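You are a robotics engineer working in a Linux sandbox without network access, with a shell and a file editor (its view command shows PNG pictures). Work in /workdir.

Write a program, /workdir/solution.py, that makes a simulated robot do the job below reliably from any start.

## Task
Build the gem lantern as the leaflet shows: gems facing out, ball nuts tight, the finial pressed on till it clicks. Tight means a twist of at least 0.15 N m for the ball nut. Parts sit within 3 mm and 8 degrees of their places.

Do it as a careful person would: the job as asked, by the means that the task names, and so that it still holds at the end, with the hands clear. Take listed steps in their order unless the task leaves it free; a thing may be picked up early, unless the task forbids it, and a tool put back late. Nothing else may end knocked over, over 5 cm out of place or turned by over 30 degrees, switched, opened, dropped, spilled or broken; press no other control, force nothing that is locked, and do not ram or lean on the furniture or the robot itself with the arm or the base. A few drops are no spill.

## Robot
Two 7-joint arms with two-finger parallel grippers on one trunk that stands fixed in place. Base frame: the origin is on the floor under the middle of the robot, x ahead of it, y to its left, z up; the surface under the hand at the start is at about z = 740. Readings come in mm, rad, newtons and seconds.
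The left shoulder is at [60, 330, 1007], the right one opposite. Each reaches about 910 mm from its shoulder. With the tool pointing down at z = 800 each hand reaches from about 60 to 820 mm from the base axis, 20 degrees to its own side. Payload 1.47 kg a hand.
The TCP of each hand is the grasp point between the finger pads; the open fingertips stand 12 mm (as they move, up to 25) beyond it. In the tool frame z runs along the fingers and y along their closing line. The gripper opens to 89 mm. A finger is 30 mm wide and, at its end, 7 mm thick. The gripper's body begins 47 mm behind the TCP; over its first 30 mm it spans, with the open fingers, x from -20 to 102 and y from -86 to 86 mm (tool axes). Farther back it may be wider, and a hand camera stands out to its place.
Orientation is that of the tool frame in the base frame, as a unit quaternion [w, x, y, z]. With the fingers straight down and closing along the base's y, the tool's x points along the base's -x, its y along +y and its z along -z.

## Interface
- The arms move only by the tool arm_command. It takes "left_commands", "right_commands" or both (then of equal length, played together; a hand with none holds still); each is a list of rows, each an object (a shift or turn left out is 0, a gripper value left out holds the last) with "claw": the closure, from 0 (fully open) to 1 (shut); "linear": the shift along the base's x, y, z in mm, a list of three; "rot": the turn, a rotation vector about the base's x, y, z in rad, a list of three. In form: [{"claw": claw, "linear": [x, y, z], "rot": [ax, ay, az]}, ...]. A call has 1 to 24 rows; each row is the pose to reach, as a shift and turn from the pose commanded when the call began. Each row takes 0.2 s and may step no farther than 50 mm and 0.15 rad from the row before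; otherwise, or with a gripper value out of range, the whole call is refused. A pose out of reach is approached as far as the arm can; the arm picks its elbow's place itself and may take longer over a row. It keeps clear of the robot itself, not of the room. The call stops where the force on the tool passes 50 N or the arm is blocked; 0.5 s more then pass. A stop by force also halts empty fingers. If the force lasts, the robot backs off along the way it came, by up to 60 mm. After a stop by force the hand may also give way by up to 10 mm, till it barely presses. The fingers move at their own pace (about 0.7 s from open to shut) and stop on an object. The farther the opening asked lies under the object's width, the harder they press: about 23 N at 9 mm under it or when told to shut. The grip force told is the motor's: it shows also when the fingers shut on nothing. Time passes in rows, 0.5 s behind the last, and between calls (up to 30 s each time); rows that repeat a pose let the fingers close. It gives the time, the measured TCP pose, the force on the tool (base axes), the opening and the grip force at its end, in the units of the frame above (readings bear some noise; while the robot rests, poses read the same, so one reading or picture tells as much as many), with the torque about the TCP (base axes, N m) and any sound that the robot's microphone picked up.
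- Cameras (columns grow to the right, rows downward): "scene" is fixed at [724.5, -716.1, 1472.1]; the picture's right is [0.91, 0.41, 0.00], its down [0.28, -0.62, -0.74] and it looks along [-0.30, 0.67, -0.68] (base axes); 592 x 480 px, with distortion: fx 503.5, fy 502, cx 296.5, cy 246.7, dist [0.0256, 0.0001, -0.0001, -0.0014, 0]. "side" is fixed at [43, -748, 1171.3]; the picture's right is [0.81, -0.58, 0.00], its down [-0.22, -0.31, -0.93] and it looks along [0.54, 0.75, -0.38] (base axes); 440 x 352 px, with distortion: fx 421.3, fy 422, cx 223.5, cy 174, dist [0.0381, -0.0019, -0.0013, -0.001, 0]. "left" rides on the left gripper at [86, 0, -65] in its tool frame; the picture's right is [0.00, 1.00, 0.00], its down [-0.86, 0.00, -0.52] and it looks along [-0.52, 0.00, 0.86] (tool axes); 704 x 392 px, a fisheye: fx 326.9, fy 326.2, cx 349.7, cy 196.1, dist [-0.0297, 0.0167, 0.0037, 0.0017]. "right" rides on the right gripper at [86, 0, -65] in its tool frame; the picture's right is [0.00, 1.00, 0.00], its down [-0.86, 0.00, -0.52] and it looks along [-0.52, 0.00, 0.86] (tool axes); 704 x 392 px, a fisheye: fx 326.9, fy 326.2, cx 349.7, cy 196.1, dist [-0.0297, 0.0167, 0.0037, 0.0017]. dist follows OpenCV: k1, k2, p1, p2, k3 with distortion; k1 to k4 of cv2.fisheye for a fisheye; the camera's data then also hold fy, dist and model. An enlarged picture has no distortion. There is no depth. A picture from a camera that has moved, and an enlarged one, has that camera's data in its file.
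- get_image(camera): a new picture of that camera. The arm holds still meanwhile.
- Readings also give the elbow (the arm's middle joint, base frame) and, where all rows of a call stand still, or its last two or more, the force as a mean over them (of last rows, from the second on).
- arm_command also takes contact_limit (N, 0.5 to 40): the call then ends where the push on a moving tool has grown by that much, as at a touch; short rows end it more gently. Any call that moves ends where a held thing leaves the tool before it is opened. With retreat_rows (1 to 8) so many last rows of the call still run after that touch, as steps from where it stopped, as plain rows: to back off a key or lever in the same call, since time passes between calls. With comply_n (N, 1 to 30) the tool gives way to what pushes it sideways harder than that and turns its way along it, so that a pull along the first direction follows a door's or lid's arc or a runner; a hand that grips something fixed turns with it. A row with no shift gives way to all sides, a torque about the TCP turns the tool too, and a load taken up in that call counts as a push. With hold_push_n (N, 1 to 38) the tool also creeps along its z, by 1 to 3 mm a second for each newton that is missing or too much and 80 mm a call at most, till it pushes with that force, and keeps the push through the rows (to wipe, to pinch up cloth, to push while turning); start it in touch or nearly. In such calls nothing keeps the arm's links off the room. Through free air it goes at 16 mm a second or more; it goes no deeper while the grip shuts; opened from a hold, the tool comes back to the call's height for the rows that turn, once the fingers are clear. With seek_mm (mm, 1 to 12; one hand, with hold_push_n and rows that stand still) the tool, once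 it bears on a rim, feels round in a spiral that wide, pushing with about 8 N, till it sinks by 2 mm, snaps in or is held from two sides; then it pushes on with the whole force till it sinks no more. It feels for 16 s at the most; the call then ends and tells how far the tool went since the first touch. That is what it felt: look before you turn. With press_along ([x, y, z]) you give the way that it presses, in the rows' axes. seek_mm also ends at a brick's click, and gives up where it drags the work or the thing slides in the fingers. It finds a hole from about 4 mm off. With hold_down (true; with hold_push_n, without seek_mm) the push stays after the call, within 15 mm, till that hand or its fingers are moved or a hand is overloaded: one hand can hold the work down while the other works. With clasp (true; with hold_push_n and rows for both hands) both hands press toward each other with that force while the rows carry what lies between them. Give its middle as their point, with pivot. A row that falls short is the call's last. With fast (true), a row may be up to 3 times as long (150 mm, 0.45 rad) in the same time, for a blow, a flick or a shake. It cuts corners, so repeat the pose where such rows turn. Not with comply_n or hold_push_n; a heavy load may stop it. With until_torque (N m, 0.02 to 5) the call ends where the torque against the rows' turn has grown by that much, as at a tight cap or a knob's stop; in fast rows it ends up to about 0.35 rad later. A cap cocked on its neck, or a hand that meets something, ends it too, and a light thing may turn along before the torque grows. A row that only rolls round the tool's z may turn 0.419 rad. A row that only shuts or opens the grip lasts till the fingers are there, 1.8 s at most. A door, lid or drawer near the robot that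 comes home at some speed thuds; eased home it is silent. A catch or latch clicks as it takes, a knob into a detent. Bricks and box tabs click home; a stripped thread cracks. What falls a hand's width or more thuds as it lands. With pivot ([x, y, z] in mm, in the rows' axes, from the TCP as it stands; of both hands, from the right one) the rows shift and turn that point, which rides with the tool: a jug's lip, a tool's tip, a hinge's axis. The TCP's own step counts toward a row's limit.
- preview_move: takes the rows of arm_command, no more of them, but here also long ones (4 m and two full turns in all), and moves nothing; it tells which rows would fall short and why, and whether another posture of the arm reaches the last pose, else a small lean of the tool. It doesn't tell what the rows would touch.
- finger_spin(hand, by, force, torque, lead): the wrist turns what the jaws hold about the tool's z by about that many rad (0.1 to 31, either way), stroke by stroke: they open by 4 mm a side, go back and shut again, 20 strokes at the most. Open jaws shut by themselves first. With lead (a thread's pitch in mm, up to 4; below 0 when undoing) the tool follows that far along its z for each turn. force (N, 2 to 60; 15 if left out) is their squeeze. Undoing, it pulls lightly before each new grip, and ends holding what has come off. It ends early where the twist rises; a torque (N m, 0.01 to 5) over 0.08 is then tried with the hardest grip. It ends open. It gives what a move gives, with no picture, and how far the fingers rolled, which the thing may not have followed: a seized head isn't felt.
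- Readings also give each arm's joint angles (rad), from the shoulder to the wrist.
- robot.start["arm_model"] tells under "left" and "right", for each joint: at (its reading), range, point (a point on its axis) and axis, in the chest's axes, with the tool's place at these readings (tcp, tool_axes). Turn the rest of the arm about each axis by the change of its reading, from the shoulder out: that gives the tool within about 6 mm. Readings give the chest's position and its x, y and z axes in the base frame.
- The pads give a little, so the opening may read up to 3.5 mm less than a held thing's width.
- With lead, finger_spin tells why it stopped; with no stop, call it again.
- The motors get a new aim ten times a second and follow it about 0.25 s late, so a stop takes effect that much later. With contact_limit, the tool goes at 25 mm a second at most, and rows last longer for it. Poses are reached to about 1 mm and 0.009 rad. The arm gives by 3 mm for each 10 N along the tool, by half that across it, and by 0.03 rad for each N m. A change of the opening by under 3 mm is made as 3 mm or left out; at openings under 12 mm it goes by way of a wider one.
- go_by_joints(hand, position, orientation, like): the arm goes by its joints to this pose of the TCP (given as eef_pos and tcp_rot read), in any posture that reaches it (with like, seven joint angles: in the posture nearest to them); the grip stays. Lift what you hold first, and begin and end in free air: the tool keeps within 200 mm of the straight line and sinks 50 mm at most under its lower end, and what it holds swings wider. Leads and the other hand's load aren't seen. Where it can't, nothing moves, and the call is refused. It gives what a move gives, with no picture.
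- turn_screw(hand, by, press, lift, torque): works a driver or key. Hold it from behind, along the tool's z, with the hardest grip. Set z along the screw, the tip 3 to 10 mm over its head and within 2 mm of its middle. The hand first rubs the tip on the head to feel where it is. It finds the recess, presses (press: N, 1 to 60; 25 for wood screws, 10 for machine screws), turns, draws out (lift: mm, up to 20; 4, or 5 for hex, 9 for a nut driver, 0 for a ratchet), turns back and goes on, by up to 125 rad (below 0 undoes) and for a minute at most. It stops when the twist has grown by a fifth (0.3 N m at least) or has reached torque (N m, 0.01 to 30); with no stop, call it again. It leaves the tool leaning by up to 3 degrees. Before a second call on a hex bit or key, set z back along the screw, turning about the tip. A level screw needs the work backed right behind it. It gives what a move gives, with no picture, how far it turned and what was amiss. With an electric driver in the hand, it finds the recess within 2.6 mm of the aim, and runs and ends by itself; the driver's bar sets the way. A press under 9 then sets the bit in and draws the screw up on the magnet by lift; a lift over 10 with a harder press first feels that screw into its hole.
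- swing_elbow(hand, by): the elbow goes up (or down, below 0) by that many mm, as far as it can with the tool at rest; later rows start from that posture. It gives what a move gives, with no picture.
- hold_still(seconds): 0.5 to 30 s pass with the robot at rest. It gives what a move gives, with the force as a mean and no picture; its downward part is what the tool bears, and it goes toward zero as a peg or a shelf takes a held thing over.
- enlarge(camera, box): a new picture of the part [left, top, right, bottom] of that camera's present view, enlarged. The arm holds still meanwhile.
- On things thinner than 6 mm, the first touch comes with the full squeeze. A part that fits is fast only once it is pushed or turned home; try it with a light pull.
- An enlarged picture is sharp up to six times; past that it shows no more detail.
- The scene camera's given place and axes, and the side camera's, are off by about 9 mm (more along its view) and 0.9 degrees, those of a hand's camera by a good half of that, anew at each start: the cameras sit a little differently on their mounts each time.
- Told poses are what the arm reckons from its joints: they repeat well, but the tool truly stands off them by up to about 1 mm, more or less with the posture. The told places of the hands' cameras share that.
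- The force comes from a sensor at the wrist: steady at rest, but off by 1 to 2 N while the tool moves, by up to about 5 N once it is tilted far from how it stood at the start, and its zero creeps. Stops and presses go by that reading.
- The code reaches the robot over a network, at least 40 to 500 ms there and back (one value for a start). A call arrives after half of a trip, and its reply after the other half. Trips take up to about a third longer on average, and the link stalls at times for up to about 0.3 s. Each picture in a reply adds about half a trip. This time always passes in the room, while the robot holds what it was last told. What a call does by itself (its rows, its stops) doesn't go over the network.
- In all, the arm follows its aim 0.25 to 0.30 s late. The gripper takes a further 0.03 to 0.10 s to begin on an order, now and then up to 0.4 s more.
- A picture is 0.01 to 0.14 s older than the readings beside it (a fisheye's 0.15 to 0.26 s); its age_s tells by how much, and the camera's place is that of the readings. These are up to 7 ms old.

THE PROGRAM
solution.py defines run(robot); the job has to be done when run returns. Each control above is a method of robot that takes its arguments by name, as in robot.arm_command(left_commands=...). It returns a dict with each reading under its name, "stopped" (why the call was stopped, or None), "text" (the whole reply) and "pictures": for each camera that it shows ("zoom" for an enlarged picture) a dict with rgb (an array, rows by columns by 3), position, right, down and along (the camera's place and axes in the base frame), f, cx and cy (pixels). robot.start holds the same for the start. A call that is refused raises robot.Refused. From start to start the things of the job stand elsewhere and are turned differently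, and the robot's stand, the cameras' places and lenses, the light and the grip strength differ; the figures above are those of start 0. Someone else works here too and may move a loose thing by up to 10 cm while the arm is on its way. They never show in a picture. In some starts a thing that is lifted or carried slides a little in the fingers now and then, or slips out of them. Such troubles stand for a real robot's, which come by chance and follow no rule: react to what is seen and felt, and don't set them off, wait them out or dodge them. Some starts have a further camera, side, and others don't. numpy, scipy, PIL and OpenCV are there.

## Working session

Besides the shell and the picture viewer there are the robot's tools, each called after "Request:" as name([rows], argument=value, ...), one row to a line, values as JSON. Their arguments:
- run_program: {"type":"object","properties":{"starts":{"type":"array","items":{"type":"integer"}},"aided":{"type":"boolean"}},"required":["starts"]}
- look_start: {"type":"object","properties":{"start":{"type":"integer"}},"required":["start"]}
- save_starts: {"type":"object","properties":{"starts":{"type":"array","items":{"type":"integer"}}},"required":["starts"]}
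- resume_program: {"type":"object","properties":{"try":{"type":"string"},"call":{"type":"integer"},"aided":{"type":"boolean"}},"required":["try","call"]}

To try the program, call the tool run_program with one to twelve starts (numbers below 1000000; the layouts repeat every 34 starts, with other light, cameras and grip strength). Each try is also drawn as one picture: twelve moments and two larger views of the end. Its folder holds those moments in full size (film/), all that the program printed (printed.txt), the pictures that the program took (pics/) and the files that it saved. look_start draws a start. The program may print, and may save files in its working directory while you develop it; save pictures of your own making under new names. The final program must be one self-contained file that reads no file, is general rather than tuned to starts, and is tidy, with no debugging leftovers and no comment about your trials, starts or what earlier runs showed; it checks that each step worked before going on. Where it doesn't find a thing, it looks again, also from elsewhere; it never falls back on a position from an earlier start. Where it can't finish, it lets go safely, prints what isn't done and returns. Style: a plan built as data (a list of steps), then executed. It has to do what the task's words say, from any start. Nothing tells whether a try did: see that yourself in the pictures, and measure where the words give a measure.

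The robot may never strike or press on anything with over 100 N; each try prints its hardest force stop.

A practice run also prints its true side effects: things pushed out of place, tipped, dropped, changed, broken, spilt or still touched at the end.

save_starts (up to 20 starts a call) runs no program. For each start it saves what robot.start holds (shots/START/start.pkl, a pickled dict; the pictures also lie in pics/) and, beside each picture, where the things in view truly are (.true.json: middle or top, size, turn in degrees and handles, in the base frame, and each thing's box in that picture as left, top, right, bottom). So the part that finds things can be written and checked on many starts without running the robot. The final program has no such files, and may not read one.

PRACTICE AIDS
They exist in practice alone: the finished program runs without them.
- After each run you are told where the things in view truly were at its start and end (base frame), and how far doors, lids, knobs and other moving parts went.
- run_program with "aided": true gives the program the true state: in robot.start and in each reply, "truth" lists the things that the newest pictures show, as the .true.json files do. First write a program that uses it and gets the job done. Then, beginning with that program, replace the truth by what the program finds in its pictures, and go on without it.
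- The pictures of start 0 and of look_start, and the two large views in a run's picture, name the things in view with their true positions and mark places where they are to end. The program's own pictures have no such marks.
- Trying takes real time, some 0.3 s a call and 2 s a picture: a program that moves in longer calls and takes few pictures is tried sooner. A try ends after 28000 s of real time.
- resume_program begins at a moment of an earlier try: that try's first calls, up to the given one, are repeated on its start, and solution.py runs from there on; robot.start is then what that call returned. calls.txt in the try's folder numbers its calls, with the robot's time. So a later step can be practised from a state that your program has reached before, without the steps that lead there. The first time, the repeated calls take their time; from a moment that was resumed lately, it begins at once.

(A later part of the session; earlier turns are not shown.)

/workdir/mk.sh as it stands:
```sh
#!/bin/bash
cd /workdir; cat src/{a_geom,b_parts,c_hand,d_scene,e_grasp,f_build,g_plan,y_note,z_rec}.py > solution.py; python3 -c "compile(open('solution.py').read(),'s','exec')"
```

```bash
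cd /workdir; cat src/e_grasp.py; cat src/g_plan.py; cat src/x_slip.py src/y_note.py src/z_rec.py
```

```text
# ---------------------------------------------------------------- choosing grasps

PITCHES = (0, 15, 30, 45, 55, -15, -35, -45)
CROWDING = {0: np.inf, 2: 3.0, 6: 0.7, 14: 0.0}


@dataclass
class Seat:
    """A part's place on a host or the table. It enters its mates depth above there, and is clear at hover."""
    kind: Kind
    frame: np.ndarray
    depth: float = 0.0
    hover: float = 25.0
    mates: tuple = ()
    hue: str = None
    host: Kind = BASE

    @property
    def spins(self):
        """The turns about its own axis that leave the part as good in this seat."""
        if self.kind is BASE:
            return [0]
        return range(0, 360, self.kind.period if self.kind.period > 30 else 15)


@dataclass
class Grasp:
    hand: Hand
    thing: Thing
    in_hand: np.ndarray
    width: float
    other_end: bool = False         # a part with like ends is to stand on what was its head
    cost: float = 0.0
    taken_at: np.ndarray = None

    @property
    def tool(self):
        return self.thing.frame @ (OTHER_END[self.thing.kind] if self.other_end else np.eye(4)) @ inverse(self.in_hand)

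    @property
    def opening(self):
        return min(self.width + 16, FULL_OPENING)

    def rise(self, tool):
        """How far the open hand has to rise from this frame to be well clear of the thing."""
        tips = apply(tool, jaws(round(self.opening)).corners)[:, 2].min()
        return apply(tool @ self.in_hand, self.thing.kind.shape.corners)[:, 2].max() + 25 - tips

    @property
    def above(self):
        return self.hand.raised(self.tool, self.rise(self.tool))


def strain(hand, tool, rise):
    """How ill the arm can take a pose and rise from it; infinite if it cannot."""
    reach = min(hand.reach_left(tool) - 3, hand.reach_left(shift(z=rise) @ tool))
    if reach < 7 or lean(tool) < 120:
        return np.inf
    twist = abs(hand.winding(tool) - 180)
    cost = 5 * np.exp(-reach / 20) + 2 * (twist / 148) ** 4 + (180 - lean(tool)) / 15
    return cost + sum(8 for balk in hand.balks if gap(tool, balk) < 200) if twist < 148 else np.inf


def crowding(room, tool, openings):
    return CROWDING[room.around(apply(tool, np.vstack([gripper(round(w)).skin for w in openings])))]


def holds(kind, frame):
    """The ways to hold a part as it stands or lies: its frame in the tool's, and the grip."""
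    upright, lowest = lean(frame) < 10, apply(frame, kind.shape.corners)[:, 2].min()
    for grip in GRIPS[kind]:
        point = apply(frame, [0, grip.off_middle, grip.height])
        room_below = grip.height - grip.floor if upright else np.clip(point[2] - lowest - 1.2, 0.8, 12)
        for way, pitch, off_centre in itertools.product(grip.ways, PITCHES, (12.5,) if upright else (12.5, 6)):
            closing = frame[:3, :3] @ unit(way)
            if abs(closing[2]) < (0.35 if grip.width > 70 else 0.12):
                level = turn(z=heading(closing) - 90) @ turn(x=np.degrees(np.arcsin(closing[2])))
                sine, cosine = np.sin(np.radians(pitch)), np.cos(np.radians(pitch))
                depth = (room_below - abs(sine) * (15.25 - abs(off_centre * sine))) / cosine
                tool = shift(*point) @ level @ turn(y=pitch) @ DOWN @ shift(off_centre * sine, 0, depth - fingertip(grip.width))
                if depth > 1.5 or kind is PANE:
                    yield inverse(tool) @ frame, grip


def grasps(hands, thing, room):
    """The grasps that the arms can take, best first."""
    found, kind = [], thing.kind
    ends = [thing.frame] + ([thing.frame @ OTHER_END[kind]] if kind in OTHER_END and lean(thing.frame) > 60 else [])
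    for other_end, frame in enumerate(ends):
        for (in_hand, grip), hand in itertools.product(holds(kind, frame), hands):
            grasp = Grasp(hand, thing, in_hand, grip.width, bool(other_end))
            grasp.cost = strain(hand, grasp.tool, grasp.rise(grasp.tool))
            if grasp.cost < np.inf:
                grasp.cost += crowding(room, grasp.tool, (grip.width, grasp.opening))
            if grasp.cost < np.inf:
                found.append(grasp)
    return sorted(found, key=lambda grasp: grasp.cost)


def best_setting(grasp, seat, scene, room):
    """The cost of the best way to set a part in a seat with this grasp, and its turn there."""
    hand, best, winding = grasp.hand, (np.inf, 0), grasp.hand.winding(grasp.tool)
    for spin in seat.spins:
        tool = scene.place(seat) @ turn(z=spin) @ inverse(grasp.in_hand)
        cost = strain(hand, tool, max(seat.hover, grasp.rise(tool) - 8)) if lean(tool) >= 120 else np.inf
        if cost < best[0]:
            cost += abs(hand.winding(tool) - winding) / 400
            cost += 0.6 * (1 - hand.side * tool[1, 0] + 0.3 * hand.side * tool[1, 2]) if seat.host else 0
        if cost < best[0]:
            best = min(best, (cost + crowding(room, tool, (grasp.width, grasp.width + 10)), spin))
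    return best


def best_transfer(options, seat, scene, room):
    """Of these grasps, the one that takes its thing straight to a seat best, after its cost."""
    best = (np.inf, None)
    for grasp in options:
        if grasp.cost < best[0]:
            cost = grasp.cost + best_setting(grasp, seat, scene, room)[0]
            if cost < best[0]:
                best = (cost, grasp)
    return best


def stopovers(thing, scene):
    """Seats on the bare table, in each way that a thing can rest there; for a pane, the rack's free slots."""
    kind = thing.kind
    if kind is PANE:
        for slot, yaw in itertools.product(RACKED[PANE_RACK][1], (0, 180)):
            seat = Seat(PANE, slot @ turn(z=yaw), 12, 40, (PANE_RACK,), host=PANE_RACK)
            if scene.host(seat).known and scene.occupant(seat) in (None, thing):
                yield seat
        return
    for spot in itertools.islice(scene.free_spots(norm(kind.shape.corners[:, :2]).max() + 5), 4):
        for rest in kind.rests[-1:] if kind is FINIAL else kind.rests[:1 if thing.upright else 2]:
            for yaw in (0, 90, 180, 270) if lean(rest) else (0,):
                yield Seat(kind, shift(*spot, TABLE + (6 if lean(rest) else 2)) @ turn(z=yaw) @ rest, host=None)


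def best_stopover(options, scene, room, onward, limit=np.inf):
    """The best of these grasps to take their thing to a stopover, and the stopover, after the cost.

    onward gives the cost of going on with the thing as it stands there. Together they stay under limit.
    """
    best = (limit, None, None)
    for stopover in stopovers(options[0].thing, scene) if options else ():
        cost, grasp = best_transfer(options, stopover, scene, room)
        if cost < best[0]:
            cost += onward(Thing(stopover.kind, scene.place(stopover), hue=grasp.thing.hue))
        if cost < best[0]:
            best = (cost, grasp, stopover)
    return best


def next_transfer(hands, seat, scene):
    """The grasp to go on with to fill a seat, and the stopover if the part cannot go there directly.

    A fallen part is first stood up again, in two turns if need be, also if it is only in the way.
    """
    def ready(thing):
        return thing.hue == seat.hue and (thing.upright or thing.kind is FINIAL)

    def onward(thing, room):
        if ready(thing):
            return 2 + best_transfer(grasps(hands, thing, room), seat, scene, room)[0]
        return 30 + min((grasp.cost for grasp in grasps(hands, thing, room)), default=np.inf)

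    held, choices = [hand.grasp for hand in hands if hand.grasp], []
    things = [thing for thing in scene.loose(seat.kind) if thing.hue == seat.hue or not thing.upright]
    astray = [thing for thing in things if norm((thing.frame - scene.place(seat))[:3, 3]) < 20]
    for thing in [held[0].thing] if held else astray or things:
        room = Room(scene.cover(thing))
        choices.append((held or grasps(hands, thing, room), room, ready(thing)))
    best = min(((*best_transfer(options, seat, scene, room), None) for options, room, direct in choices if direct),
               key=lambda entry: entry[0], default=(np.inf, None, None))
    if best[0] > (13 if seat.kind is FINIAL else 8):
        for options, room, _ in choices:
            found = best_stopover(options, scene, room, functools.partial(onward, room=room), best[0])
            best = found if found[1] else best
    note("plan", seat.kind.name, best[0], best[1] and (best[1].hand.name, best[1].width, round(180 - lean(best[1].tool))),
         best[2] and (scene.place(best[2])[:2, 3].round(), round(lean(best[2].frame))))
    return best[1:]


# ---------------------------------------------------------------- the plan

SEATS = [Seat(HOLDER, shift(z=18), 5, 30, (BASE,)),
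         Seat(CANDLE, shift(z=22.5), 27.5, 53, (HOLDER,)),
         *(Seat(POST, shift(x, y, 14), 114.3, 139, (BASE,)) for x, y in RODS),
         *(Seat(PANE, turn(z=side) @ shift(0, 44, 18), 96, 133, (POST,), hue)
           for side, hue in ((0, "pink"), (90, "teal"), (270, "teal"), (180, "pink"))),
         Seat(TOP, shift(z=114), 14.3, 39, (BASE, POST)),
         *(Seat(NUT, shift(x, y, 119), 9.3, 34, (BASE, TOP)) for x, y in RODS),
         Seat(DOME, shift(z=127), 6, 36, (TOP, NUT)),
         Seat(FINIAL, shift(z=162), 9, 34, (DOME,))]

FASTENINGS = {NUT: ("tighten", Builder.tighten), FINIAL: ("press home", Builder.press)}

PLAN = [("find the things", Builder.find_things, ()),
        ("bring the base within reach", Builder.fetch_base, ()),
        ("make room around the base", Builder.make_room, ()),
        *((f"{verb} a {seat.kind.name}", action, (seat,)) for seat in SEATS
          for verb, action in [("fit", Builder.fit_part), FASTENINGS.get(seat.kind, (None, None))] if action),
        ("take the hands away", Builder.withdraw, ())]
TRIES = len(BEARINGS)


def carry_out(builder, action, arguments):
    """Does one step, trying again after a trouble; gives the last trouble if it stays undone."""
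    for builder.attempt in range(TRIES):
        try:
            if builder.attempt:
                builder.recover()
            return action(builder, *arguments)
        except Trouble as trouble:
            note("TROUBLE", builder.hands[0].readings["t"], trouble)
            last = trouble
    return last


def run(robot):
    builder = Builder(robot)
    for k, (name, action, arguments) in enumerate(PLAN):
        trouble = carry_out(builder, action, arguments)
        if trouble:
            print(f"Could not {name}: {trouble}.")
            print("Not done:", "; ".join(step[0] for step in PLAN[k:-1]) or name)
            carry_out(builder, Builder.withdraw, ())
            return
    print("The lantern is built.")

import random as _rnd
_take=Builder.take; _command=Hand.command; _TODO={}
def _take2(self,grasp):
    _take(self,grasp)
    if 'rng' not in _TODO:
        r=_TODO['rng']=_rnd.Random(str(self.hands[0].robot.start['left_eef_pos']))
        for k in r.sample([HOLDER,CANDLE,POST,PANE,PANE,TOP,NUT,NUT,DOME,FINIAL],4): _TODO[k]=r.randrange(4) if k in (POST,PANE,NUT) else 0
    k=grasp.thing.kind; r=_TODO['rng']
    if k in _TODO:
        _TODO[k]-=1
        if _TODO[k]==-1: grasp.hand.drop_in=r.randint(3,6) if r.random()<.55 else r.randint(7,17)
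def _command2(self,rows,**o):
    n=getattr(self,'drop_in',None)
    if n is None or not self.grasp or o or 'linear' not in rows[0]: return _command(self,rows,**o)
    if n>=len(rows) and len(rows)==22: self.drop_in=n-22; return _command(self,rows)
    n=min(n,len(rows)-1); self.drop_in=None; w=self.grasp.width
    rows=(rows+[rows[-1]]*3)[:n+3]; rows=[dict(r) for r in rows][:24]; rows[n]['claw']=max(0,1-(w+10)/88.8)
    _command(self,rows); note('DROP',self.grasp.thing.kind.name,n,self.pose[:3,3])
    self.open_to(w-10)
    raise Trouble('dev drop did not come off')
Builder.take=_take2; Hand.command=_command2


NOTE = []
def note(*a):
    np.set_printoptions(precision=2, suppress=True, linewidth=200)
    NOTE.append(' '.join(str(round(float(v),2)) if isinstance(v,(float,np.floating)) else str(v) for v in a).replace('np.float64','').replace('np.float32',''))
_DBG=[0]
def debug(sights,x):
    ims={}
    for s in sights:
        im=ims.setdefault(id(s.view),s.view.rgb[...,::-1].copy())
        for p in s.sample(x)[1]: cv2.circle(im,(int(round(p[0]*16)),int(round(p[1]*16))),12,(0,0,255),-1,cv2.LINE_AA,4)
    _DBG[0]+=1; NOTE[-1]+=' d%03d'%_DBG[0]
    cv2.imwrite('d%03d.jpg'%_DBG[0],np.hstack([cv2.resize(m,(704*m.shape[1]//m.shape[0],704)) for m in ims.values()]))


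import pickle as _pickle, time as _time, base64 as _b64, zlib as _zlib, traceback as _tb
class _Rec:
    def __init__(s,robot):
        s._r=robot; s.start=robot.start; s.Refused=robot.Refused; s.log=[('start',{},s._strip(robot.start))]
    def _strip(s,r):
        r=dict(r); r['pictures']={c:{k:(v if k!='rgb' else v.shape) for k,v in p.items()} for c,p in (r.get('pictures') or {}).items()}; return r
    def __getattr__(s,name):
        def f(**kw):
            try: r=getattr(s._r,name)(**kw)
            except s._r.Refused as e: s.log.append((name,kw,str(e))); raise
            s.log.append((name,kw,s._strip(r))); return r
        return f
def _state(b):
    T=b.scene.things; g=lambda q:q and (b.hands.index(q.hand),T.index(q.thing),q.in_hand.copy(),q.width)
    return dict(things=[(t.kind.name,t.frame.copy(),T.index(t.on) if t.on else None,t.lost,t.hue) for t in T],vague=[t.vague for t in T],bare=np.packbits(b.scene.bare),
        hands=[(h.mount.copy(),h.table.copy(),g(h.grasp)) for h in b.hands],parallax=b.parallax.copy(),latest=g(b.latest))
def _restore(b,st):
    T=b.scene.things; g=lambda q:q and Grasp(b.hands[q[0]],T[q[1]],q[2],q[3])
    for t,(n,f,on,lost,hue) in zip(T,st['things']): t.frame=f.copy(); t.on=None if on is None else T[on]; t.lost=lost; t.hue=hue
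    for t,v in zip(T,st.get('vague') or [t.kind is FINIAL and not t.on for t in T]): t.vague=v
    b.scene.bare=np.unpackbits(st['bare'])[:b.scene.bare.size].reshape(b.scene.bare.shape)
    for h,(m,tb,q) in zip(b.hands,st['hands']): h.mount=m; h.table[:]=tb; h.calibrated=True; h.grasp=g(q)
    b.parallax=st['parallax']; b.latest=g(st.get('latest'))
_run=run; _carry=carry_out; _STEPS=[]; _RESUME=None; _FIRST=0
def carry_out(builder,action,arguments):
    _STEPS.append((len(builder.hands[0].robot.log)-1,_state(builder),_FIRST+len(_STEPS))); note('STEP',_STEPS[-1][2],_STEPS[-1][0],action.__name__,round(_time.process_time()))
    return _carry(builder,action,arguments)
def run(robot):
    global _FIRST
    r=_Rec(robot)
    if _RESUME:
        _FIRST,last,start,st=_pickle.loads(_zlib.decompress(_b64.b64decode(_RESUME)))
        r.start={**start,**robot.start,'pictures':{c:dict(p,rgb=np.zeros(p['rgb'],np.uint8)) for c,p in start['pictures'].items()}}
        r.log[0]=('start',{},r._strip(r.start))
        PLAN[:]=PLAN[_FIRST:last]; init=Builder.__init__
        def again(b,robot): init(b,robot); _restore(b,st)
        Builder.__init__=again
    try: _run(r)
    except Exception: note('CRASH',_tb.format_exc()); raise
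    finally:
        _pickle.dump(r.log,open('rec.pkl','wb')); _pickle.dump(_STEPS,open('steps.pkl','wb'))
        if 'NOTE' in globals(): open('notes.txt','w').write('\n'.join(NOTE)+'\n')
```

```bash
cd /workdir; sed -n 1,280p src/f_build.py
```

```text
# ---------------------------------------------------------------- building

HIGH = 1046.0
LOOKOUTS = np.array([(380, 400), (540, 420), (700, 380), (680, 120), (530, 110), (370, 110)])
LOOKOUT_SHIFTS = ((0, 0), (-45, -70), (-20, 60))
BEARINGS = (100, 65, 135, 85, 115)
WIDE = np.array([[x, y, 100] for x in (-80, 80) for y in (-64, 40)])
PECKS = [np.zeros(3), *circle(0.9, 0, sides=6), *circle(1.8, 0, sides=10)]
BUILT = Shape([block([-62, 62], [-62, 62], [0, 146])])
SLACK = {NUT: 7.8, FINIAL: 4, DOME: 1.8, POST: 2.3}


def swept(frames, points):
    frames = np.array(frames)
    return np.einsum("fij,pj->fpi", frames[:, :3, :3], points) + frames[:, None, :3, 3]


class Builder:
    def __init__(self, robot):
        readings = dict(robot.start)
        self.hands = [Hand(robot, name, readings) for name in ("left", "right")]
        self.scene = Scene([hand.shoulder for hand in self.hands])
        self.shifts = itertools.cycle(LOOKOUT_SHIFTS)
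        self.parallax = np.zeros(3)
        self.latest, self.attempt = None, 0

    @property
    def clicked(self):
        return any(sound in hand.heard for hand in self.hands for sound in ("snap", "click"))

    def other(self, hand):
        return self.hands[hand is self.hands[0]]

    # -------- getting about

    def route(self, hand, goal):
        """Goals that lead over the things to a goal, no higher than they have to."""
        points, load = gripper(round(hand.opening)).skin[::3], hand.grasp and hand.grasp.thing
        if load:
            part = apply(hand.grasp.in_hand, load.kind.shape.skin)
            points = np.vstack([points, part, part + [0, 0, 10]])
        room, start = Room(self.scene.cover(load)), hand.pose

        def raised(frame, level):
            return hand.raised(frame, level - frame[2, 3])

        def drawn_in(frame, by):
            return shift(*-by * unit(heading(frame[:3, 3] - hand.shoulder))) @ frame

        for margin, inward, level in itertools.product((14, 6), (0, 70, 140), np.arange(goal[2, 3], 1150, 20)):
            goals = [raised(start, level), raised(goal, level)]
            if inward:
                goals[1:1] = [raised(drawn_in(start, inward), level), raised(drawn_in(goal, inward), level)]
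            frames = hand.path(goals, 25, since=1)
            if room.around(swept(frames, points)) >= margin and min(map(hand.reach_left, frames)) > 3:
                return [*goals, goal]
        raise Trouble(f"no free way for the {hand.name} hand")

    def travel(self, hand, goal):
        """Takes the working hand to a goal; the idle one gives way if it has to."""
        if hand.wound:
            self.park(hand)
        goals, idle = self.route(hand, goal), self.other(hand)
        frames, corners = hand.path(goals), gripper(round(FULL_OPENING)).corners
        apart = cKDTree(apply(idle.pose, corners)).query(swept(frames, corners))[0].min()
        if apart < 90 or min((frame[1, 3] - idle.pose[1, 3]) * hand.side for frame in frames) < 60:
            self.park(idle)
        hand.move(*goals)

    def park(self, hand):
        goal = tool_frame([330, 520 * hand.side, HIGH], 180)
        if norm(goal[:3, 3] - hand.pose[:3, 3]) > 10:
            hand.move(*self.route(hand, goal))
        if hand.wound:
            hand.unwind()

    def watch(self, hand, seat):
        """Puts the idle hand where its camera sees a seat from the side, and a pane there not edge on."""
        if hand.wound:
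            self.park(hand)
        room, place, options = Room(self.scene.cover()), self.scene.place(seat), []
        host = self.scene.host(seat).frame
        busy = cKDTree(apply(self.other(hand).pose, gripper(round(FULL_OPENING)).skin))
        for bearing, distance in itertools.product(hand.side * np.arange(60, 141, 10), (350, 390)):
            eye = host[:3, 3] + distance * unit(bearing) + [0, 0, 330]
            tool = tool_frame(eye, bearing + 180, -28) @ shift(*-CAMERA[:3, 3])
            slant = abs(wrap(bearing - heading(host[:3, 0]), 90))
            cost = strain(hand, tool, 0) + crowding(room, tool, [FULL_OPENING]) + distance / 100
            cost += 20 * (busy.query(apply(tool, gripper(round(FULL_OPENING)).corners))[0].min() < 70)
            cost += 5 * (seat.kind is PANE and abs(wrap(heading((tool - place)[:3, 3]) - heading(place[:3, 0]), 180)) < 22)
            cost += abs(abs(bearing) - BEARINGS[self.attempt]) / 25 + abs(slant - 27) / 15
            options.append((cost, len(options), tool))
        tool = min(options)[2]
        if norm(tool[:3, 3] - hand.pose[:3, 3]) > 30 or norm(tool[:3, 0] - hand.pose[:3, 0]) > 0.1:
            hand.move(*self.route(hand, tool))
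        if hand.opening < 80:
            hand.open_to(FULL_OPENING)

    # -------- looking

    def survey(self):
        """Looks for the lost things from above, each time from other places."""
        views, lookouts = [], LOOKOUTS + next(self.shifts)
        for hand in self.hands:
            self.park(hand)
        for hand in [hand for hand in self.hands if not hand.grasp]:
            own = []
            hand.open_to(FULL_OPENING)
            for x, y in lookouts:
                hand.move(tool_frame([x, y * hand.side, HIGH], 180, 15))
                hand.settle()
                if hand.calibrated or hand.calibrate():
                    own.append(hand.look(apply(hand.pose @ CAMERA, WIDE)))
            self.park(hand)
            if not own:
                raise Trouble(f"the {hand.name} camera does not show its fingers clearly")
            hand.learn_table(own)
            views += own
        self.scene.update(views)

    def locate(self, hand, thing, span, views=()):
        """Measures a thing from close by, also in earlier views; it counts as lost if it is not there."""
        hand.settle()
        views = [*views, hand.look(thing.corners)]
        frame, share = self.scene.measure(thing, views, span, level=1.5 * (span < 5))
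        note("see", thing.kind.name, hand.name, frame[:3, 3], (frame - thing.frame)[:3, 3], lean(frame), share)
        debug([Sighting(view, thing.kind.shape, lambda x: frame, self.scene.cover(thing)) for view in views[-1:]], None)
        if share < 0.45:
            self.scene.lose(thing)
            raise Trouble(f"the {thing.kind.name} is no longer where it was")
        self.scene.put(thing, frame)

    def look_from_side(self, grasp):
        """A view of a thing from beside the way to it; of a standing pane from where its gems should be."""
        hand, thing, room = grasp.hand, grasp.thing, Room(self.scene.cover())
        ways = [thing.frame[:3, 1]] if thing.kind is PANE and thing.upright else [grasp.tool[:3, 1], -grasp.tool[:3, 1]]
        for rise, aside, way in itertools.product((25, 70, 120), (85, 65, 45), ways):
            goal = hand.raised(shift(*aside * unit(heading(way))) @ grasp.above, rise)
            if hand.reach_left(goal) > 6 and crowding(room, goal, [hand.opening]) < 1:
                self.travel(hand, goal)
                hand.settle()
                return hand.look(thing.corners)
        raise Trouble(f"the {thing.kind.name} cannot be seen from the side")

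    def examine(self, grasp):
        """Sees from close by how a thing rests."""
        hand, thing = grasp.hand, grasp.thing
        hand.open_to(FULL_OPENING)
        side = self.look_from_side(grasp)
        self.travel(hand, grasp.above)
        hand.settle()
        views = [side, hand.look(thing.corners)]
        self.scene.lose(thing)
        self.scene.recognise(thing, views)
        note("examined", thing.middle, lean(thing.frame))
        debug([Sighting(view, thing.kind.shape, lambda x: thing.frame, self.scene.cover(thing)) for view in views], None)
        if thing.lost:
            raise Trouble(f"the {thing.kind.name} is no longer where it was")

    def align(self, hand, seat, spin, close):
        """Measures the held part against the seat's host with both cameras; gives the tool's seated frame."""
        grasp, host, witness = hand.grasp, self.scene.host(seat), self.other(hand)
        part, target = grasp.thing, self.scene.place(seat) @ turn(z=spin)
        mouth = apply(target, [0, 0, seat.depth])
        kinds = seat.mates if close else (*seat.mates, BASE, TOP, *[NUT] * (seat.kind is not NUT))
        guides = [thing for thing in [host, *self.scene.riders(host)] if thing.kind in kinds and thing is not part]
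        points = np.vstack([apply(hand.pose @ grasp.in_hand, part.kind.shape.corners), *(t.corners for t in [host, *guides])])
        if close:
            across = apply(target, part.kind.shape.corners)[:, :2] - mouth[:2]
            points = mouth + np.array([[*(xy + 14 * xy / norm(xy)), z] for xy in across for z in (-22, 32)])
        hand.settle()
        own, side = hand.look(points), witness.look(points)
        side.cover.append((gripper(round(hand.opening)), own.tool))
        pivot, pads = shift(*mouth), shift(z=fingertip(hand.opening) - 12)

        def amiss(x):
            return shift(*x[0:3]) @ pivot @ turn(*x[3:6]) @ inverse(pivot)

        def in_hand(x):
            return pads @ nudge(x[6:12]) @ inverse(pads) @ grasp.in_hand

        def sightings(thing, place):
            cover = self.scene.cover(thing, part) + [(part.kind.shape, own.tool @ grasp.in_hand)] * (thing is not part)
            return [Sighting(view, thing.kind.shape, place, cover, camera, thing.kind.shade, 600 if close else 300)
                    for view, camera in ((own, None), (side, lambda x: shift(*x[12:15]) @ side.frame))]

        held = sightings(part, lambda x: own.tool @ in_hand(x))
        fixed = [sightings(t, lambda x, t=t: amiss(x) @ t.frame) for t in guides]
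        by_own, by_side = [pair[0] for pair in fixed], [pair[1] for pair in fixed]
        x, tilt = np.zeros(15), 0.1 if seat.kind is NUT else 3
        twist = 2 if seat.kind.period in (30, 90) or seat.host is PANE_RACK else 0
        if close:
            x[12:15] = self.parallax
            spread = [1, 1, 1, 0, 0, 0.1, 0.5, 0.2, 0.5, 0.1, 0.1 * tilt, 0.1 * twist, 1, 1, 1]
        else:
            across = 12 + int(abs(side.frame[1, 0]) > abs(side.frame[0, 0]))
            starts = (x, search(by_own, x, (0, 5, 0.8), (1, 5, 0.8)))
            x, _ = max((fit(by_own, start, [3, 3, 0, 0, 0, 2] + [0] * 9) for start in starts), key=lambda entry: entry[1])
            x = search(by_side, x, (across, 8, 0.8), (14, 8, 0.8))
            x, _ = fit(by_side, x, [0] * 12 + [3, 3, 3])
            x = search(held, x, (6, 10, 0.8), (8, 14, 0.8), (10, 4 * tilt, 1.5))
            spread = [3, 3, 3, 0.2, 0.2, 2, 3, 0.5, 3, 0.3, tilt, twist, 3, 3, 3]
        x, _ = fit(held + by_own + by_side, x, spread)
        shares = [fit(group, x, [1e-3] * 15, (0.4,))[1] for group in (held, held[1:], by_own, by_side)]
        note(" close" if close else " align", x, np.array(shares))
        debug(held + by_own + by_side, x)
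        if not close and shares[3] < 0.35:
            self.scene.lose(host)
            raise Trouble(f"the {host.kind.name} is no longer where it was")
        if shares[0] < (0.55 if close else 0.42):
            raise Trouble(f"the {part.kind.name} is not seen where the fingers should hold it")
        grasp.in_hand, self.parallax = in_hand(x), x[12:15]
        if not close:
            self.scene.put(host, shift(*x[:2]) @ pivot @ turn(z=x[5]) @ inverse(pivot) @ host.frame)
        return amiss(x) @ target @ inverse(own.tool @ grasp.in_hand) @ hand.pose

    # -------- handling

    def reach_for(self, grasp):
        """Brings the open fingers round a thing, by eye."""
        hand, thing = grasp.hand, grasp.thing
        hand.open_to(grasp.opening)
        views = [self.look_from_side(grasp)] if thing.kind is PANE or not thing.upright else []
        self.travel(hand, grasp.above)
        self.locate(hand, thing, 10, views)
        if thing.kind is PANE and thing.upright and self.scene.turn_gems(thing, views[0]):
            raise Trouble("the pane's gems are on its other side")
        hand.move(shift(z=-15) @ grasp.above)
        if hand.feel(shift(z=3) @ grasp.tool, 5, 4):
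            hand.move(grasp.above)
            thing.vague = not thing.on
            raise Trouble(f"the fingers met something on their way to the {thing.kind.name}")
        self.locate(hand, thing, 3, views)
        if thing.kind is PANE and not thing.upright:
            hand.move(shift(z=3) @ grasp.tool)
            hand.feel(shift(z=-3) @ grasp.tool, 2, 0.7)
        else:
            hand.move(grasp.tool)

    def take(self, grasp):
        hand, thing = grasp.hand, grasp.thing
        self.reach_for(grasp)
        hand.open_to(grasp.width - 10)
        note(" grip", hand.opening, hand.force, hand.readings[hand.name + "_grasp_force"], 180 - lean(hand.pose))
        if not -4 < hand.opening - grasp.width < 2.5:
            hand.open_to(grasp.opening)
            thing.vague = not thing.on
            raise Trouble(f"the fingers did not close on the {thing.kind.name}")
        thing.frame, grasp.other_end, grasp.taken_at = grasp.tool @ grasp.in_hand, False, hand.pose
        hand.grasp = self.latest = grasp

    def drag(self, thing):
        """Slides a thing toward the open table, with the fingertips on it or just behind it."""
        room, clearance, spot = Room(self.scene.cover(thing)), self.scene.clearance(thing), thing.middle
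        skin, half = apply(thing.frame, thing.kind.shape.skin) + [0, 0, 6], np.ptp(thing.corners[:, 2]) / 2
        steps = [step for step in circle(55, 0) if all(room.around(skin + part * step) for part in (0.4, 0.7, 1))]
        step = max(steps or circle(55, 0), key=lambda step: min(clearance[cells(spot + step)], 80)
                   - 0.25 * norm((spot + step)[:2] - MIDDLE))
        options = []
        for hand, yaw, pitch in itertools.product(self.hands, range(0, 360, 20), PITCHES):
            tool = tool_frame(spot - step / 4, yaw, pitch) @ shift(15 * np.sign(pitch), 0, -fingertip(8))
            ends = (tool, shift(*step) @ tool)
            options.append((sum(strain(hand, end, half + 25) + crowding(room, end, [8]) for end in ends), hand, tool))
        cost, hand, tool = min(options, key=lambda entry: entry[0])
        note("drag", thing.kind.name, spot, step, cost, hand.name, len(steps), 180 - lean(tool))
        if cost == np.inf:
            raise Trouble(f"the {thing.kind.name} lies out of reach")
        hand.open_to(8)
        self.travel(hand, shift(z=half + 25) @ tool)
        hand.feel(shift(z=-half - 6) @ tool, 3, 2)
        hand.feel(shift(*step[:2], -2) @ hand.pose, 15, 3)
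        self.scene.carry(thing, shift(*(hand.pose - tool)[:2, 3]) @ thing.frame, None)
        self.scene.lose(thing)
        self.survey()

    def let_go(self, hand):
        """Opens the hand and lifts it off the part."""
        grasp, hand.grasp = hand.grasp, None
```

```bash
cd /workdir; sed -n 281,530p src/f_build.py
```

```text
        hand.open_to(hand.opening + 12)
        hand.move(hand.raised(hand.pose, grasp.rise(hand.pose)))

    def set_down(self, hand, seat):
        """Puts the held part on the table."""
        grasp = hand.grasp
        _, spin = best_setting(grasp, seat, self.scene, Room(self.scene.cover(grasp.thing)))
        frame = shift(z=TABLE - apply(seat.frame, seat.kind.shape.corners)[:, 2].min()) @ seat.frame @ turn(z=spin)
        seated = frame @ inverse(grasp.in_hand)
        self.travel(hand, shift(z=seat.hover) @ seated)
        if not hand.feel(shift(z=-6) @ seated, 3, 1.5) or hand.pose[2, 3] > seated[2, 3] + 15:
            raise Trouble(f"the {seat.kind.name} did not come to rest on the table")
        note(" set", seat.kind.name, (hand.pose - seated)[:3, 3])
        self.scene.carry(grasp.thing, frame, None)
        self.let_go(hand)
        grasp.thing.vague = True

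    def fetch(self, seat):
        """Gives the hand that holds the part for a seat, in a grasp that takes it there."""
        for _ in range(9):
            grasp, stopover = next_transfer(self.hands, seat, self.scene)
            if not grasp:
                unracked = [thing for thing in self.scene.loose(seat.kind) if not thing.on]
                if not unracked or any(hand.grasp for hand in self.hands):
                    break
                self.drag(min(unracked, key=lambda thing: thing.upright))
            elif grasp.thing.vague:
                self.examine(grasp)
            else:
                if not grasp.hand.grasp:
                    self.take(grasp)
                if not stopover:
                    return grasp.hand
                (self.insert if stopover.host else self.set_down)(grasp.hand, stopover)
        raise Trouble(f"no {seat.kind.name} can be taken to its place")

    def approach(self, hand, seat, spin):
        """Brings the held part just over its seat, by eye; gives the tool's seated frame."""
        grasp, hover, corners = hand.grasp, shift(z=seat.hover), seat.kind.shape.corners
        place = self.scene.place(seat) @ turn(z=spin)
        self.travel(hand, hover @ place @ inverse(grasp.in_hand))
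        self.scene.carry(grasp.thing, place, self.scene.host(seat))
        self.watch(self.other(hand), seat)
        for _ in range(3):
            seated = self.align(hand, seat, spin, close=False)
            miss = apply(hover @ seated @ grasp.in_hand, corners) - apply(hand.pose @ grasp.in_hand, corners)
            hand.move(hover @ seated)
            if norm(miss).max() < 4:
                break
        if hand.feel(shift(z=seat.depth + 8) @ seated, 4, 4):
            raise Trouble(f"the {seat.kind.name} met something above its place")
        return self.align(hand, seat, spin, close=True)

    def lead_in(self, hand, seat, seated):
        """Sets one corner of a pane in its groove and slides it home there, so the other finds room."""
        in_hand = hand.grasp.in_hand
        for x, z, tilt in ((-1.5, 6, 4), (-1.5, -0.8, 4), (1.3, -0.8, 4), (1.0, -5, 0), (0, -9, 0)):
            met = hand.feel(seated @ in_hand @ shift(x, 0, seat.depth + z) @ turn(y=tilt) @ inverse(in_hand), 4, 1)
            if met:
                note("  lead met", x, z, hand.force)
            if met and x < 1.2:
                return

    def lower(self, hand, seat, seated):
        """Feels the part down into its seat, trying beside the spot wherever it bears on a rim."""
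        levels = {seat.depth + 4: 2, seat.depth + 1.5: 1, max(seat.depth - 4, 0): 0.7, 7: 4, -4: 0.7}
        for k, aside in enumerate(PECKS):
            line, height = shift(*aside) @ seated, hand.pose[2, 3] - seated[2, 3]
            if k:
                hand.move(shift(z=2.5) @ hand.pose, shift(z=height + 2) @ line)
            for level, step in sorted(levels.items(), reverse=True):
                if level < height and hand.feel(shift(z=level) @ line, 5, step):
                    hand.move(shift(z=-1.5) @ hand.pose)
                    break
            note("  down", seat.kind.name, aside[:2], (hand.pose - seated)[:3, 3], hand.force)
            if hand.pose[2, 3] < seated[2, 3] + SLACK.get(seat.kind, 3):
                return
            if hand.pose[2, 3] > seated[2, 3] + seat.depth + 4:
                break
        raise Trouble(f"the {seat.kind.name} did not go in")

    def insert(self, hand, seat):
        """Puts the held part in a seat on a host."""
        part = hand.grasp.thing
        _, spin = best_setting(hand.grasp, seat, self.scene, Room(self.scene.cover(part)))
        seated = self.approach(hand, seat, spin)
        if seat.kind is PANE:
            self.lead_in(hand, seat, seated)
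        self.lower(hand, seat, seated)
        if seat.kind in (NUT, FINIAL):
            part.frame = shift(z=hand.pose[2, 3] - seated[2, 3]) @ part.frame
        self.let_go(hand)

    # -------- steps

    def find_things(self):
        for hand in self.hands:
            hand.move(shift(z=max(0, HIGH - hand.pose[2, 3])) @ hand.pose)
        for _ in LOOKOUT_SHIFTS:
            self.survey()
            if not self.scene.missing():
                return
        raise Trouble("not found: " + ", ".join(self.scene.missing()))

    def fetch_base(self):
        """Draws the base in a little, if the arm at the racks does not reach over all of it."""
        base, racks = self.scene.base, self.scene.loose(PANE_RACK)
        hand = min(self.hands, key=lambda hand: norm(hand.shoulder - racks[0].middle))
        stations = np.vstack([square(44, 180), circle(44, 229, sides=4)])

        def reach(step):
            return min(hand.reach_left(tool_frame(point + step, 0)) for point in apply(base.frame, stations))

        if reach(0) > 25:
            return
        room, options = Room(self.scene.cover(base)), []
        plinth = apply(base.frame, Shape(BASE.shape.solids[:1]).skin) + [0, 0, 4]
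        for length, way in itertools.product(range(6, 160, 8), range(0, 360, 10)):
            step = length * unit(way)
            margins = [room.around(plinth + part * step) for part in np.arange(1, 0, -20 / length)]
            if min(margins) >= 6:
                worth = 3 * min(reach(step), 40) + 2 * margins[0] - length
                options.append((reach(step) < 10, -worth, length, way))
        *_, length, way = min(options)
        note("base", reach(0), length, way, reach(length * unit(way)))
        seat = Seat(BASE, shift(*length * unit(way)) @ base.frame, host=None)
        _, grasp = best_transfer(grasps(self.hands, base, room), seat, self.scene, room)
        if not grasp:
            raise Trouble("the base is out of reach")
        self.take(grasp)
        hand, there = grasp.hand, shift(*length * unit(way)) @ grasp.tool
        hand.move(shift(z=6) @ grasp.tool, shift(z=6) @ there, shift(z=-1) @ there, step=6)
        self.scene.carry(base, there @ grasp.in_hand, None)
        self.let_go(hand)
        self.locate(hand, base, 10)

    def make_room(self):
        """Moves the things aside that the fingers could not get at beside the built lantern."""
        scene = self.scene
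        for thing in [thing for kind in (NUT, DOME, FINIAL) for thing in scene.loose(kind)]:
            built = Room([*scene.cover(thing), (BUILT, scene.base.frame)])

            def hardship(trial):
                return min((grasp.cost for grasp in grasps(self.hands, trial, built)), default=np.inf)

            if norm(thing.middle - scene.base.middle) < 220 and hardship(thing) == np.inf:
                room = Room(scene.cover(thing))
                _, grasp, stopover = best_stopover(grasps(self.hands, thing, room), scene, room, hardship)
                note("room", thing.kind.name, thing.middle, stopover and stopover.frame[:2, 3])
                if grasp:
                    self.take(grasp)
                    self.set_down(grasp.hand, stopover)

    def fit_part(self, seat):
        """Sets a part in its seat, unless it has come to be there, and sees that it is."""
        if self.latest and self.latest.hand.grasp or not self.scene.occupant(seat):
            hand = self.fetch(seat)
            for each in self.hands:
                each.heard = ""
            self.insert(hand, seat)
        else:
            self.travel(self.latest.hand, self.latest.above)
        part = self.latest.thing
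        meant = shift(*(self.scene.place(seat) - part.frame)[:2, 3]) @ part.frame
        self.locate(self.latest.hand, part, 3)
        if norm(part.middle - apply(meant, part.kind.shape.middle)) > 4.5:
            part.on = None
            raise Trouble(f"the {part.kind.name} is not in its place")
        part.frame = meant

    def upright_grasp(self, seat):
        """The best grasp from straight above on the part in a seat; an empty seat is filled first."""
        if not self.scene.occupant(seat) or self.latest.hand.grasp:
            self.fit_part(seat)
        part = self.scene.occupant(seat)
        options = [g for g in grasps(self.hands, part, Room(self.scene.cover(part))) if lean(g.tool) > 175]
        if not options:
            raise Trouble(f"the {seat.kind.name} is out of reach")
        return min(options, key=lambda g: g.cost + 0.5 * (g.hand is not self.latest.hand)
                   + 0.3 * norm(g.tool[:3, 0] - g.hand.pose[:3, 0]))

    def tighten(self, seat):
        """Runs a nut down its rod till the twist rises, and sees that it lies on the top."""
        grasp = self.upright_grasp(seat)
        hand, nut, tight = grasp.hand, grasp.thing, False
        for _ in range(6):
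            self.reach_for(grasp)
            reply = hand.call("finger_spin", hand=hand.name, by=15, force=15, torque=0.21, lead=0.8)
            note("spin", reply["text"].split("chest axes")[1].split("\n", 1)[-1].replace("\n", " | "))
            hand.move(grasp.above)
            if tight := "rose to the torque" in reply["text"]:
                break
        self.locate(hand, nut, 4)
        place = self.scene.place(seat)
        note(" nut z", (nut.frame - place)[:3, 3])
        if not tight or nut.frame[2, 3] > place[2, 3] + 3:
            raise Trouble("the nut is not tight on the top")
        nut.frame = place

    def press(self, seat):
        """Takes the finial from above and pushes it down, a little harder each time, till it is heard to click."""
        grasp = self.upright_grasp(seat)
        hand = grasp.hand
        if not self.clicked:
            self.take(grasp)
            rest, start = hand.force, hand.pose
            for _ in range(14):
                push = hand.force - rest
                note("press", push, (hand.pose - start)[:3, 3], hand.heard[:6], hand.opening)
                if self.clicked or push[2] > 34 or hand.pose[2, 3] < start[2, 3] - 9:
                    break
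                hand.command([{"linear": [0.25 * push[0], 0.25 * push[1], -3]}] * 2)
            self.let_go(hand)
        else:
            self.travel(hand, grasp.above)
        self.locate(hand, grasp.thing, 3)
        if not self.clicked:
            raise Trouble("the finial does not click")

    def withdraw(self):
        """Parks the hands; what one still holds goes back to where it was taken."""
        for hand in self.hands:
            if hand.grasp and not hand.slipped:
                self.travel(hand, hand.raised(hand.grasp.taken_at, 50))
                hand.feel(hand.grasp.taken_at, 3, 2)
                self.let_go(hand)
            hand.grasp = None
        for hand in self.hands:
            self.park(hand)

    def recover(self):
        """Gets ready for another try after a trouble."""
        for hand in self.hands:
            if hand.slipped:
                thing, hand.grasp = hand.grasp.thing, None
                if norm(way := hand.pose[:2, 3] - thing.middle[:2]) > 60:
                    self.scene.carry(thing, shift(*way) @ thing.frame, None)
                self.scene.lose(thing)
        if self.attempt == 2:
            held = [hand.grasp.thing for hand in self.hands if hand.grasp]
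            for thing in self.scene.things:
                if thing.kind in GRIPS and not thing.on and thing not in (self.scene.base, *held):
                    self.scene.lose(thing)
        for hand in sorted(self.hands, key=lambda hand: hand.pose[2, 3], reverse=True):
            self.park(hand)
        if self.scene.missing():
            self.survey()
```

```bash
cd /workdir; ./mk.sh && cat src/x_slip.py >> solution.py; python -c "import ast;ast.parse(open('solution.py').read())"; cat nt.sh
```

```text
#!/bin/bash
# nt.sh run-glob [pattern] [tail]: compact notes
for f in /workdir/runs/$1/notes.txt; do echo "== $(basename $(dirname $f))"; grep -E "${2:-.}" $f | sed -E 's/ +/ /g; s/\[ /[/g; s/ \]/]/g' | cut -c1-${4:-170} | tail -${3:-30}; done
```

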